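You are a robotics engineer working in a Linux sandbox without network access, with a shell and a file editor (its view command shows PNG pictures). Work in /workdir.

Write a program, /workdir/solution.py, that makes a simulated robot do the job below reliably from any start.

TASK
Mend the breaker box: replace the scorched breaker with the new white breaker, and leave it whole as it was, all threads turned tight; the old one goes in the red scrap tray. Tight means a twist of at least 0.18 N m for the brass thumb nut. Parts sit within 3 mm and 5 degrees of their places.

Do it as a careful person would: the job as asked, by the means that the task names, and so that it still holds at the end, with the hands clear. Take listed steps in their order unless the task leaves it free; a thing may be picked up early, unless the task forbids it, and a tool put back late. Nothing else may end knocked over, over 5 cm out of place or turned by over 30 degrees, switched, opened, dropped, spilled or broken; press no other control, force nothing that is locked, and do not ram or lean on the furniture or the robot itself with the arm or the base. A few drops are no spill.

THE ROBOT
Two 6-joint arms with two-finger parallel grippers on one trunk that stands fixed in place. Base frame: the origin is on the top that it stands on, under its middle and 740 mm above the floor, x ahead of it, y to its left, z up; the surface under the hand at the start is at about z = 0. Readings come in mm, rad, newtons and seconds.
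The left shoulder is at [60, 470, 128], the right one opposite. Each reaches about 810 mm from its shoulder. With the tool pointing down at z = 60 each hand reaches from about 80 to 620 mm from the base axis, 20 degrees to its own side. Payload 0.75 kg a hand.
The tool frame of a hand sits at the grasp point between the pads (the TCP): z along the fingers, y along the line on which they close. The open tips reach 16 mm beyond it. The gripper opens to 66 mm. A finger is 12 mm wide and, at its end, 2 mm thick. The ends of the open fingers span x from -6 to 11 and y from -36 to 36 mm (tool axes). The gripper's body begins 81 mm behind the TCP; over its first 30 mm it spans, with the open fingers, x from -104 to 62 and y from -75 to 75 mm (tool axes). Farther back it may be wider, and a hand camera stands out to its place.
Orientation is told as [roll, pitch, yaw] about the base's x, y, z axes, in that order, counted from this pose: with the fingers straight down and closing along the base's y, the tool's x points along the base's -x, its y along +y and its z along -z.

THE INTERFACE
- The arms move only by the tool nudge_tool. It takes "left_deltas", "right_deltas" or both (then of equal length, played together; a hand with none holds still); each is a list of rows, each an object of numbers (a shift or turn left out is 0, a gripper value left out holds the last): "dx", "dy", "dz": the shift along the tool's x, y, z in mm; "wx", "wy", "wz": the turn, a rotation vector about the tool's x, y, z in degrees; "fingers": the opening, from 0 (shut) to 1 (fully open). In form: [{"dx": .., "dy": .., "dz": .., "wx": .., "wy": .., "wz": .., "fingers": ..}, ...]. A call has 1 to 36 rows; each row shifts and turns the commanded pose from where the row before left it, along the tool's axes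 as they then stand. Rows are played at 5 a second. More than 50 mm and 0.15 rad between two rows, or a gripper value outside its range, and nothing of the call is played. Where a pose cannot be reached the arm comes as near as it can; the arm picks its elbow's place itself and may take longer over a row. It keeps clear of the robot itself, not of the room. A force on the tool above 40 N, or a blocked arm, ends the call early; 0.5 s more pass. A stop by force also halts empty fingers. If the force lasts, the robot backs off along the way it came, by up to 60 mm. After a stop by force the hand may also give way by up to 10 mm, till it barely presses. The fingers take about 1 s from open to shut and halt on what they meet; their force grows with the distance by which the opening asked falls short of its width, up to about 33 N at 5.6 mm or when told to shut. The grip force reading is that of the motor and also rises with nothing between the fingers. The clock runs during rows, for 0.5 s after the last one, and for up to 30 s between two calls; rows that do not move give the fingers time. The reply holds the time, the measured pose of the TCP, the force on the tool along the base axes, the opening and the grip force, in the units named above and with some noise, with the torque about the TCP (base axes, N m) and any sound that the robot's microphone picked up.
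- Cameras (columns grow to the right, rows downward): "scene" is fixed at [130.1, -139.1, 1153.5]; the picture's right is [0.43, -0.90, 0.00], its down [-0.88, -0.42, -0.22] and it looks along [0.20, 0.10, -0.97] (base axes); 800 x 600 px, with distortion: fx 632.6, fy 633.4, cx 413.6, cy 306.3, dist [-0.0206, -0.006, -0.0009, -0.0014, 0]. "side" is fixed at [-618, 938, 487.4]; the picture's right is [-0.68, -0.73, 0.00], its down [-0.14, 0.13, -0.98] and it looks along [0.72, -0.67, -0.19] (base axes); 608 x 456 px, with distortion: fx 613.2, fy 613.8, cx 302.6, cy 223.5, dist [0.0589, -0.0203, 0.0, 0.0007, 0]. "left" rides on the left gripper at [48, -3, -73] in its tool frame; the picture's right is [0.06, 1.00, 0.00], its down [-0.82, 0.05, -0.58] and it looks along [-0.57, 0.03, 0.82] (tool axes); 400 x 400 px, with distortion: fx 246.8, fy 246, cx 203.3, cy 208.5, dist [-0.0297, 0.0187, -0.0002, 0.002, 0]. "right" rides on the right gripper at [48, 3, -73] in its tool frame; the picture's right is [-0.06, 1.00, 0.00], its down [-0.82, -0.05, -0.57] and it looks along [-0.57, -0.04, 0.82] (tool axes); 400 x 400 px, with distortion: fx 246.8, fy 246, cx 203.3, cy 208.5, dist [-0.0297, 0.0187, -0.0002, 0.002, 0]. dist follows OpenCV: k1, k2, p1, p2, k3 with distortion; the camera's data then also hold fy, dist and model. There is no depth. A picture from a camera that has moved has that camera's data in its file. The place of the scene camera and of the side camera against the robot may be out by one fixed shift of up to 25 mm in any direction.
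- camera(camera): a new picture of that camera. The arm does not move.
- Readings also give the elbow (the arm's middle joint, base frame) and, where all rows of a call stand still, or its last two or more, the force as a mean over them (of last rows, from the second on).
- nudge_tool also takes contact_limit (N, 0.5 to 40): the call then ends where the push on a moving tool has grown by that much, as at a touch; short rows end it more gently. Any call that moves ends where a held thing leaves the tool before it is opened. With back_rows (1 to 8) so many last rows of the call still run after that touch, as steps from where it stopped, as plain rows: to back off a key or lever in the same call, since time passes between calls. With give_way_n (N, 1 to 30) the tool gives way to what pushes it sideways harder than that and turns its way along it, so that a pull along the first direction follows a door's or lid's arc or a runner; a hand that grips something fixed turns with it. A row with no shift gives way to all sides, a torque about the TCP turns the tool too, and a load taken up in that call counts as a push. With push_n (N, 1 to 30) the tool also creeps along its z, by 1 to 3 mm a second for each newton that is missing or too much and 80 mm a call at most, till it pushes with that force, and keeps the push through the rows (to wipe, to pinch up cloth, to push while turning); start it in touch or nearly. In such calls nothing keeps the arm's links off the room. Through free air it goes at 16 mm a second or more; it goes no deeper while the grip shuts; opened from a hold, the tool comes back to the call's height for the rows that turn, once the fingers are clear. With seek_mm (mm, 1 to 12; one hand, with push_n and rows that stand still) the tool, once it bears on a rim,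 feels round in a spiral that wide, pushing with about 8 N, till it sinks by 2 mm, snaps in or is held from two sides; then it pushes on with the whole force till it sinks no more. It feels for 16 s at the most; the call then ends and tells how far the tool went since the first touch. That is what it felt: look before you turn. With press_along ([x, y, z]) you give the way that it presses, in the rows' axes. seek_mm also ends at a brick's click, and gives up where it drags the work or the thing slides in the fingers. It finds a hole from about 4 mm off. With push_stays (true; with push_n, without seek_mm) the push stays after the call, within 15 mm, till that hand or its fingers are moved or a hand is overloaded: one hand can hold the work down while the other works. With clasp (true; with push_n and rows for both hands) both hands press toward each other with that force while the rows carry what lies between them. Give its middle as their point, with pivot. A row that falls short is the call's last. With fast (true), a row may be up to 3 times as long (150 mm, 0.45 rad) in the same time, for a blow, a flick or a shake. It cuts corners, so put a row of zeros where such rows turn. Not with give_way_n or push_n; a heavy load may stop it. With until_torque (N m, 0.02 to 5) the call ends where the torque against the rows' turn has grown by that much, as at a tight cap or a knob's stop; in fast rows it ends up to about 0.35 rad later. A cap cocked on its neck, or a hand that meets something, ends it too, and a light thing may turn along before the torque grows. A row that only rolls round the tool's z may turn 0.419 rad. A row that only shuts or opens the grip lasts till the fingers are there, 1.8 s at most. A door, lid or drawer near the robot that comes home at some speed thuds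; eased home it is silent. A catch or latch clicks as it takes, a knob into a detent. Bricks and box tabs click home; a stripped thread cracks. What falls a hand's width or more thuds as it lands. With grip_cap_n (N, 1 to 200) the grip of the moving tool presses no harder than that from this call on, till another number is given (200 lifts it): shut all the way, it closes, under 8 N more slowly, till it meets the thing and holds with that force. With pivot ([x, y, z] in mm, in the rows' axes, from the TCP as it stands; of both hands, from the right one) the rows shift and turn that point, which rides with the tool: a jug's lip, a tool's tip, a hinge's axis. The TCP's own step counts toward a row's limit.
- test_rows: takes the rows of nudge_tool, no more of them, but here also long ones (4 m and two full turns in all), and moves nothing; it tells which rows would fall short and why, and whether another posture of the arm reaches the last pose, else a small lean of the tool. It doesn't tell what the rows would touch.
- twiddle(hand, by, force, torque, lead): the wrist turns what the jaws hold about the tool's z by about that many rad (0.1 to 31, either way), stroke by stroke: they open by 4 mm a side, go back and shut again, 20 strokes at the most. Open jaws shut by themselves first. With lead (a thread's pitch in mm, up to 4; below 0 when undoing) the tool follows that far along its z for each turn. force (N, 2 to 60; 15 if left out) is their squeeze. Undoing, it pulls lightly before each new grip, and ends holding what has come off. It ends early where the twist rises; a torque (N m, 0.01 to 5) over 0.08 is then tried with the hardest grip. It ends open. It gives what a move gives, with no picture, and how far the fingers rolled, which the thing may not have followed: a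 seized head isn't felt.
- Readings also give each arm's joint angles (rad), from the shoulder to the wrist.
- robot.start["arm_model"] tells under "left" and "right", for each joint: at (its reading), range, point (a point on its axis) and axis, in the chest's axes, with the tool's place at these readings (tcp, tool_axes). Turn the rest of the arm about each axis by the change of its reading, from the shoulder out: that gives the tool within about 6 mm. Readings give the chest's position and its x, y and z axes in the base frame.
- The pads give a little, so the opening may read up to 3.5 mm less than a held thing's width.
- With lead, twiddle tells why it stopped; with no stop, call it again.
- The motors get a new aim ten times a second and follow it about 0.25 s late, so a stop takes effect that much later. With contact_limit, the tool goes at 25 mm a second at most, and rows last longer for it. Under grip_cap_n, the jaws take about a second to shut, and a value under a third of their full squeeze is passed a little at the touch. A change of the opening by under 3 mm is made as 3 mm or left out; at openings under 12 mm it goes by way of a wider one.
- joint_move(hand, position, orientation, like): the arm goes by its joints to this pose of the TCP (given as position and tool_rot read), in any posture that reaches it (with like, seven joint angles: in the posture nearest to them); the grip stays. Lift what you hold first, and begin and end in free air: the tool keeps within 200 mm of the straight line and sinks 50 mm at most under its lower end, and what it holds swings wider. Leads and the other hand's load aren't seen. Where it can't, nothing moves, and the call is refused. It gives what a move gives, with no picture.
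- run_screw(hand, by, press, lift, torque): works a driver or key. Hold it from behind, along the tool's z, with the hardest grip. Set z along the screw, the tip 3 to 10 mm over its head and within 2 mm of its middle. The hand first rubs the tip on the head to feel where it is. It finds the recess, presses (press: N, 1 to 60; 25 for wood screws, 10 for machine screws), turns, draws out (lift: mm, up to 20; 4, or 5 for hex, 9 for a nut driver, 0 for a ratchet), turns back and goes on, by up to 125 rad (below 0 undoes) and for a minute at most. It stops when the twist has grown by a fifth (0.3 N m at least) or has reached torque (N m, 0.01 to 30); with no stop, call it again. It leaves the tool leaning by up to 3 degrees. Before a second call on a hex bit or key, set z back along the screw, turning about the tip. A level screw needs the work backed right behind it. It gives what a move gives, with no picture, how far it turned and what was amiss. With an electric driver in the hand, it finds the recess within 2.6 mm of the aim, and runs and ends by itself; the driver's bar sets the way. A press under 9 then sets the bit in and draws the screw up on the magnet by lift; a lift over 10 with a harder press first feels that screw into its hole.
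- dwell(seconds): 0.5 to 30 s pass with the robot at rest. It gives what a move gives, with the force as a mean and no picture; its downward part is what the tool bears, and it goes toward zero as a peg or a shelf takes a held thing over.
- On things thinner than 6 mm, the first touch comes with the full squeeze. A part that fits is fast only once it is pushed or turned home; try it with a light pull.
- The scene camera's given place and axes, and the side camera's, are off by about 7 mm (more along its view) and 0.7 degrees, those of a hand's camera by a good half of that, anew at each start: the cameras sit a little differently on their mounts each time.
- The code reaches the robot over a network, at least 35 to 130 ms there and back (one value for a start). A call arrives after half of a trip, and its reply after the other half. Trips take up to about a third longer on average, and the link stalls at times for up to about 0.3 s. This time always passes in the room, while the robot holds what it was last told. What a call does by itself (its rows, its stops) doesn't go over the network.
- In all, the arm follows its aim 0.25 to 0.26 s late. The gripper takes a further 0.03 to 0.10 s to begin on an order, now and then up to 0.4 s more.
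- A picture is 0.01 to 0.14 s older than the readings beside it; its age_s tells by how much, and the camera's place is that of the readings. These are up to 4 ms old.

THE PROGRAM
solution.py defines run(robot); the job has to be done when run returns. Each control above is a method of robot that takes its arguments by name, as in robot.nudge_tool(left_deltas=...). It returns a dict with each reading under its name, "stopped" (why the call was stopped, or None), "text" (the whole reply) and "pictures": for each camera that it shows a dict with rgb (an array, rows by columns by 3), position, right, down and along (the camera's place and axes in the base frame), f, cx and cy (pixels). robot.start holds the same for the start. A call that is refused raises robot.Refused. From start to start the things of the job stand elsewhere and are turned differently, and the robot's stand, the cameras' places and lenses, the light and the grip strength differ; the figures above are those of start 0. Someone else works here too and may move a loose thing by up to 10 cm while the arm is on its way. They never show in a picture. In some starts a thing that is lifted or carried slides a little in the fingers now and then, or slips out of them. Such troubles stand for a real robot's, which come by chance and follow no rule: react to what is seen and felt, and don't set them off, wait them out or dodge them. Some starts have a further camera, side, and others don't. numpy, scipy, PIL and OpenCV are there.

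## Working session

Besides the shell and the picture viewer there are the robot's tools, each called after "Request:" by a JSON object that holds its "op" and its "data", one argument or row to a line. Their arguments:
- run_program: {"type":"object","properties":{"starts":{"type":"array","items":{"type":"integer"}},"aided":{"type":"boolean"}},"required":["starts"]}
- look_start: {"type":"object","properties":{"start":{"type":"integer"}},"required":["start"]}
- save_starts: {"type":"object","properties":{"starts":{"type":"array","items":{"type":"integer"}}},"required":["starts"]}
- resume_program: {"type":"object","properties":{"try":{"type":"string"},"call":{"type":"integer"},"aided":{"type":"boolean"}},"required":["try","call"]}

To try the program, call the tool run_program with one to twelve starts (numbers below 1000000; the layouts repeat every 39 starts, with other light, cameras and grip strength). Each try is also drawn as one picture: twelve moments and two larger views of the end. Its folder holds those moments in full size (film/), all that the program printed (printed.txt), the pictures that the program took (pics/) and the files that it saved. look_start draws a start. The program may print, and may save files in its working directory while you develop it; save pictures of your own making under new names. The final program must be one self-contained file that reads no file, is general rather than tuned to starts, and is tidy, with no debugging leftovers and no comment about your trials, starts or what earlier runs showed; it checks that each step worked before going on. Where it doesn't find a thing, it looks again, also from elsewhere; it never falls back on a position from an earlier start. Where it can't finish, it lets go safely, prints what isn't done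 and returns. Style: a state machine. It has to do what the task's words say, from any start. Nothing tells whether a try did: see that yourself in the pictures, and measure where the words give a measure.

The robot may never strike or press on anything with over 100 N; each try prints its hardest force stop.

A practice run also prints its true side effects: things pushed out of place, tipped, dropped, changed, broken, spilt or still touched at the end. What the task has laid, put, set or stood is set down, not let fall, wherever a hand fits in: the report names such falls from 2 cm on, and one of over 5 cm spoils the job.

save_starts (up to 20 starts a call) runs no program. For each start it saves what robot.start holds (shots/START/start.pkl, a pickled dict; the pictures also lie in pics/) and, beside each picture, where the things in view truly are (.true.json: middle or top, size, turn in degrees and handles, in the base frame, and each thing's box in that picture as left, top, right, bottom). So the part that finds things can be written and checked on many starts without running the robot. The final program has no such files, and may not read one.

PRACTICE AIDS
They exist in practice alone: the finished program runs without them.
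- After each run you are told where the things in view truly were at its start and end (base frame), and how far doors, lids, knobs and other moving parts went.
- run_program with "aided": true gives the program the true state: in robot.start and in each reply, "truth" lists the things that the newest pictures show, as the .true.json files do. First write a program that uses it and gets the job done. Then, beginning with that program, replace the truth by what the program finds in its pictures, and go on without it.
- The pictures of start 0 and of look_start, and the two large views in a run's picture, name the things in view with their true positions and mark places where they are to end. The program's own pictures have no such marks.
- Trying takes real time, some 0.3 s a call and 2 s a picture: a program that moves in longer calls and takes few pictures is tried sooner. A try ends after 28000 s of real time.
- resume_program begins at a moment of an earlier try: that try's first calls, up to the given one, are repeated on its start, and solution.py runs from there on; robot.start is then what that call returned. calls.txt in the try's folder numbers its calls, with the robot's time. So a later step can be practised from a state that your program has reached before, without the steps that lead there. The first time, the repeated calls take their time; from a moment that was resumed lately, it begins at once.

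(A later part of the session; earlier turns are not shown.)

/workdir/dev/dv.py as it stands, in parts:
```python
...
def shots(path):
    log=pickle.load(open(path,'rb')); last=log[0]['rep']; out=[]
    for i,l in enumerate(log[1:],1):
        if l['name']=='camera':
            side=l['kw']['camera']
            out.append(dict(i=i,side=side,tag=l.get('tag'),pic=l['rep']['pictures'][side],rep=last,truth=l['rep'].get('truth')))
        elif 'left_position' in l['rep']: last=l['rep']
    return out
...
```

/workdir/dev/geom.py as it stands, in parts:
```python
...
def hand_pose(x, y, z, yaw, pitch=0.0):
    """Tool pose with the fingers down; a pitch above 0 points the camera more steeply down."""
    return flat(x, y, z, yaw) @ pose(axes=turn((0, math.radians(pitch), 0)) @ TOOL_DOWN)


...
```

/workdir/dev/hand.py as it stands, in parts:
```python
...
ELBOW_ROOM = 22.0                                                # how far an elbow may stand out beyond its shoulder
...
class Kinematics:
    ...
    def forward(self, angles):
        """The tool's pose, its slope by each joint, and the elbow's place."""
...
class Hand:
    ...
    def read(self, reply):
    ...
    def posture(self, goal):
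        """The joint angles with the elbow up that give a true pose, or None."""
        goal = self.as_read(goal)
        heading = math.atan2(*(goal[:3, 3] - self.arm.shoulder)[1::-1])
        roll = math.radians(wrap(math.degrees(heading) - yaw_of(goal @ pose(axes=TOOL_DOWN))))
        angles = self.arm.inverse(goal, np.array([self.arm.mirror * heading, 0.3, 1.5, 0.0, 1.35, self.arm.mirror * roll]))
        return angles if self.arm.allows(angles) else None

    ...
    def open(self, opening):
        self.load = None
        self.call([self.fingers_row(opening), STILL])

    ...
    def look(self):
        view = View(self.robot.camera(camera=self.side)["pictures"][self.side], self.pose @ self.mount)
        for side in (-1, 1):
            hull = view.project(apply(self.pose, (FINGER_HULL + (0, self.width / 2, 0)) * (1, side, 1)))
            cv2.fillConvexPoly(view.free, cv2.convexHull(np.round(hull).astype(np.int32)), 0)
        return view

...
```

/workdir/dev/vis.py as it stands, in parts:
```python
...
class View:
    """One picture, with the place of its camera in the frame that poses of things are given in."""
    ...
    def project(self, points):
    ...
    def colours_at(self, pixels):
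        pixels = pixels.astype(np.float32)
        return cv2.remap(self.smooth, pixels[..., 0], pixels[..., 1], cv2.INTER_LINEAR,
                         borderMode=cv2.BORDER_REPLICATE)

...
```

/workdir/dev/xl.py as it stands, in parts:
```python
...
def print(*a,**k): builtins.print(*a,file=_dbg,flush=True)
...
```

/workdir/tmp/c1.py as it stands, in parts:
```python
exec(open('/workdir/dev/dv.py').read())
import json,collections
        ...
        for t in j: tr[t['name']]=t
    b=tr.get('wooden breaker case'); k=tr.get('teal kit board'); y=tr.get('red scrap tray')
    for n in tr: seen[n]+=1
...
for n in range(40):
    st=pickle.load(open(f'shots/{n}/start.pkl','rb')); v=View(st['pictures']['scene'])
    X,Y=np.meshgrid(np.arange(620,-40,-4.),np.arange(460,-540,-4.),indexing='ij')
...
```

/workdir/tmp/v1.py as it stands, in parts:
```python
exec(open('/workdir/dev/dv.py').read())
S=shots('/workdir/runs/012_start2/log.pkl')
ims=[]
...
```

View /workdir/tmp/a.png

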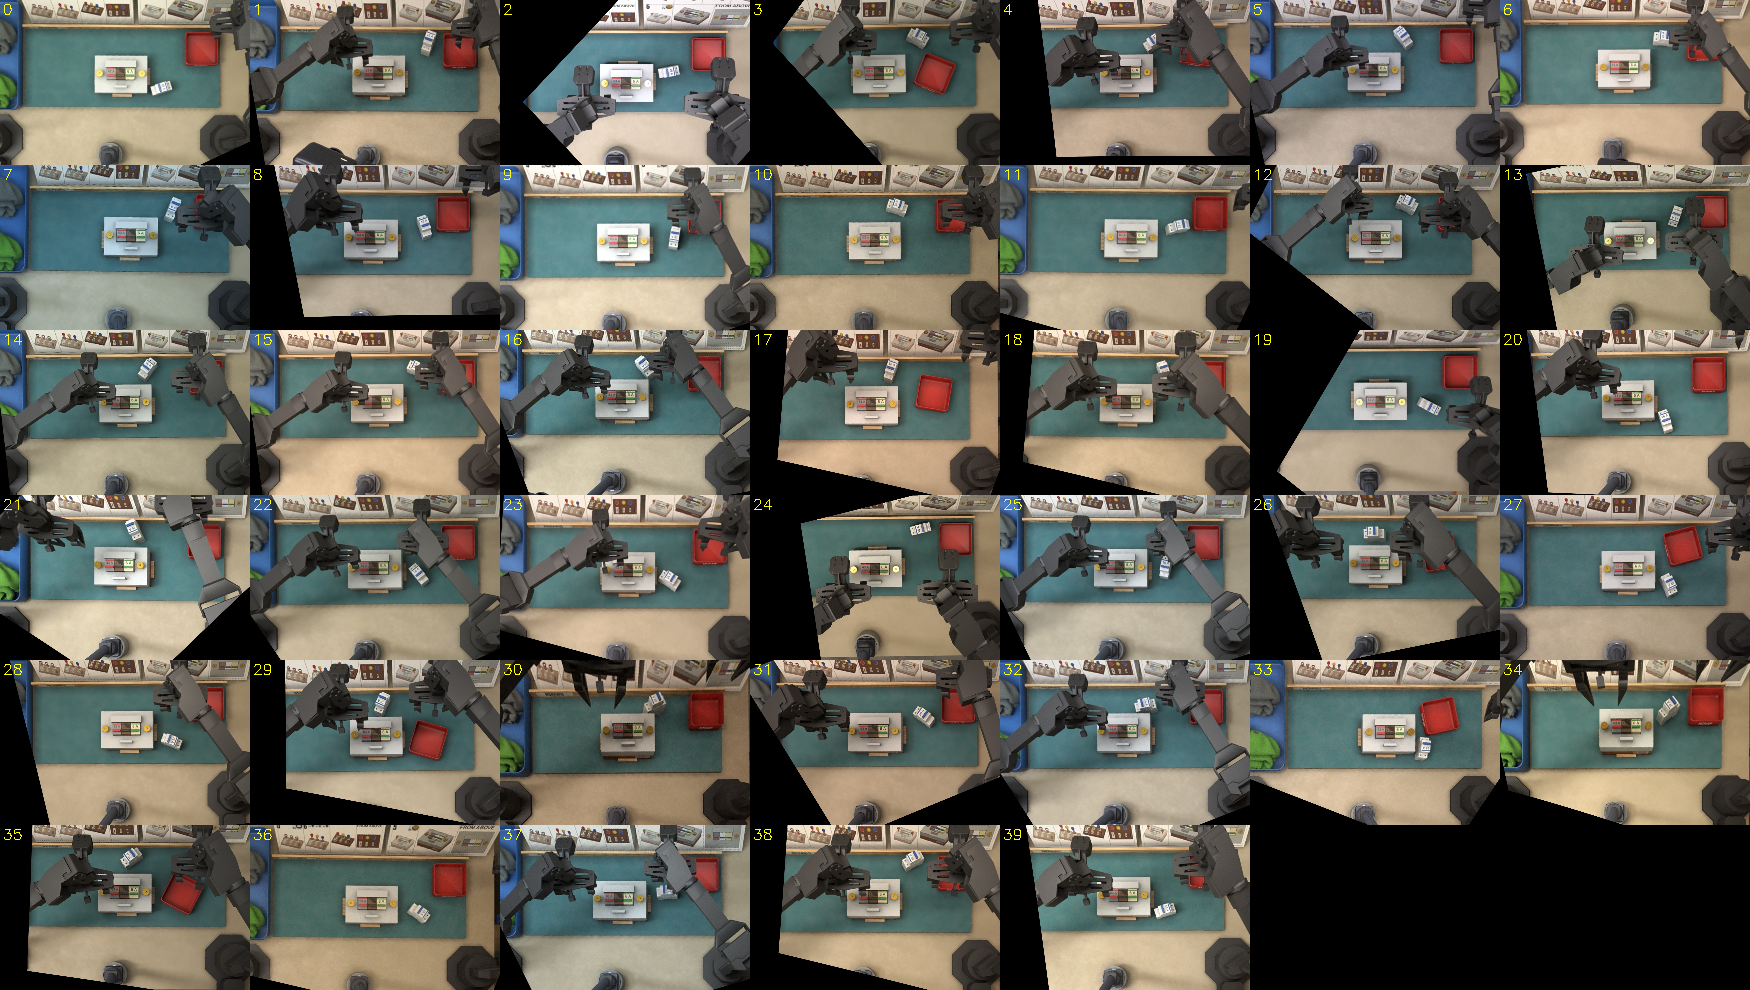

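```bash
cd /workdir; cat > tmp/c2.py <<'E'
exec(open('/workdir/dev/dv.py').read()); exec(open('/workdir/dev/parts.py').read())
import json
def ch(c): c=np.asarray(c,float)+8; return np.log(c[...,[0,2]]/c[...,1:2])
R=[]
for n in (0,2,6,7,9,10,11,17,19,21,27,28,33,34,36,30):
    st=pickle.load(open(f'shots/{n}/start.pkl','rb')); v=View(st['pictures']['scene']); dy=-50 if n==33 else 0
    tr={t['name']:t for t in (lambda j:j if isinstance(j,list) else j.get('things',j))(json.load(open(glob.glob(f'shots/{n}/pics/*scene.true.json')[0])))}
    def col(p,r): 
        g=np.stack(np.meshgrid(np.linspace(-r,r,7),np.linspace(-r,r,7),[0]),-1).reshape(-1,3)+p
        return np.median(v.colours_at(v.project(g)[None])[0],0)
    w=col((275,-110+dy,73),12); out=[w.mean()]+list(ch(w))
    for p,r in (((350,150,12),40),((120,-150,0),40),(tr['red scrap tray']['centre'],30)):
        c=col(p,r); out+=[c.mean()/w.mean()]+list(ch(c)-ch(w))
    print(n,np.array(out)); R.append(out)
print(np.median(R,0))
# hand views: nut, busbar, old breaker colours
for run in ('014_start1','014_start5','014_start7','012_start2'):
    log=pickle.load(open(f'runs/{run}/log.pkl','rb')); S=shots(f'runs/{run}/log.pkl')
    s=[s for s in S if s['side']=='left'][3]; v=View(s['pic'])
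    rgb=v.smooth.reshape(-1,3); c=ch(rgb); m=rgb.mean(1)>60
    H,xe,ye=np.histogram2d(*c[m].T,bins=np.arange(-2,2.01,.05)); H=cv2.GaussianBlur(H,(0,0),1); pk=np.argwhere((H==cv2.dilate(H,np.ones((5,5))))&(H>3))
    print(run,[(round(xe[i]+.025,2),round(ye[j]+.025,2),int(H[i,j])) for i,j in pk].__repr__().replace('np.float64',''))
E
python3 tmp/c2.py; python3 - <<'E'
exec(open('/workdir/dev/dv.py').read()); exec(open('/workdir/dev/hand.py').read())
class R: start=pickle.load(open('/workdir/shots/0/start.pkl','rb'))
H=Hand(R,'right'); print(np.degrees(H.arm.range).T); ELBOW_ROOM=200
for r in (275,285,300):
    print(r,[round(float(H.arm.forward(H.posture(hand_pose(60,-470+r,z,90)))[2][1])) for z in (50,100,160,200)])
E
```

```text
0 [232.31  -0.01  -0.05   0.49  -0.35   0.02   0.77   0.09  -0.14   0.43   0.94  -0.07]
2 [214.47   0.01   0.03   0.6   -0.38   0.04   0.96   0.07  -0.13   0.57   0.77  -0.02]
6 [224.44   0.04  -0.03   0.53  -0.33   0.01   0.82   0.1   -0.15   0.3    0.46  -0.05]
7 [185.45  -0.13   0.06   0.55  -0.35   0.03   0.87   0.09  -0.14   0.2    0.01  -0.01]
9 [248.07  -0.01  -0.01   0.53  -0.36   0.02   0.82   0.09  -0.14   0.36   0.04  -0.02]
10 [194.34   0.04  -0.07   0.5   -0.36   0.03   0.79   0.09  -0.15   0.29   0.19  -0.04]
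11 [202.9    0.01  -0.04   0.52  -0.37   0.03   0.82   0.09  -0.14   0.35   1.15  -0.12]
17 [217.29   0.08  -0.07   0.42  -0.34   0.01   0.79   0.09  -0.14   0.46   0.97  -0.08]
19 [202.76   0.01  -0.01   0.49  -0.35   0.04   0.8    0.09  -0.14   0.38   1.07  -0.09]
21 [248.5   -0.01  -0.01   0.43  -0.34   0.02   0.8    0.09  -0.15   0.49   0.07  -0.02]
27 [196.88   0.03  -0.02   0.51  -0.36   0.04   0.79   0.08  -0.14   0.45   1.06  -0.09]
28 [209.98   0.04  -0.07   0.48  -0.35   0.03   0.78   0.08  -0.14   0.37   0.14  -0.01]
33 [208.05   0.03  -0.04   0.53  -0.35   0.03   0.86   0.09  -0.15   0.46   1.08  -0.1 ]
34 [207.25   0.03  -0.1    0.52  -0.34   0.03   0.87   0.09  -0.15   0.4    1.16  -0.15]
36 [169.95   0.06  -0.1    0.52  -0.35   0.02   0.85   0.09  -0.16   0.42   0.96  -0.09]
30 [149.83   0.07  -0.08   0.55  -0.36   0.03   0.91   0.09  -0.16   0.39   1.17  -0.15]
[207.65   0.03  -0.04   0.52  -0.35   0.03   0.82   0.09  -0.14   0.4    0.95  -0.07]
014_start1 [((-0.67), (-0.67), 12), ((-0.32), (-0.02), 6089), ((0.03), (-0.07), 2823), ((0.28), (-1.02), 50), ((0.78), (-0.97), 27), ((1.18), (-0.12), 167)]
014_start5 [((-0.67), (-0.62), 8), ((-0.37), (-0.47), 7), ((-0.37), (0.03), 6148), ((-0.37), (0.48), 10), ((0.03), (-0.02), 2914), ((0.28), (-0.97), 39), ((0.73), (-0.77), 13), ((1.13), (-0.07), 189)]
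014_start7 [((-0.67), (-0.62), 8), ((-0.42), (-0.52), 6), ((-0.32), (0.03), 7090), ((0.03), (-0.02), 3210), ((0.28), (-0.97), 35), ((0.63), (-0.07), 14), ((1.23), (-0.12), 157)]
012_start2 [((-0.72), (-0.57), 13), ((-0.37), (0.08), 7043), ((-0.32), (0.48), 14), ((-0.02), (0.03), 3614), ((0.23), (-0.87), 36), ((1.13), (-0.07), 212)]
[[-175. -104.    2. -175. -105. -175.]
 [ 175.   70.  178.  175.  126.  175.]]
275 [-433, -463, -486, -493]
285 [-424, -453, -476, -483]
300 [-411, -439, -461, -468]
```

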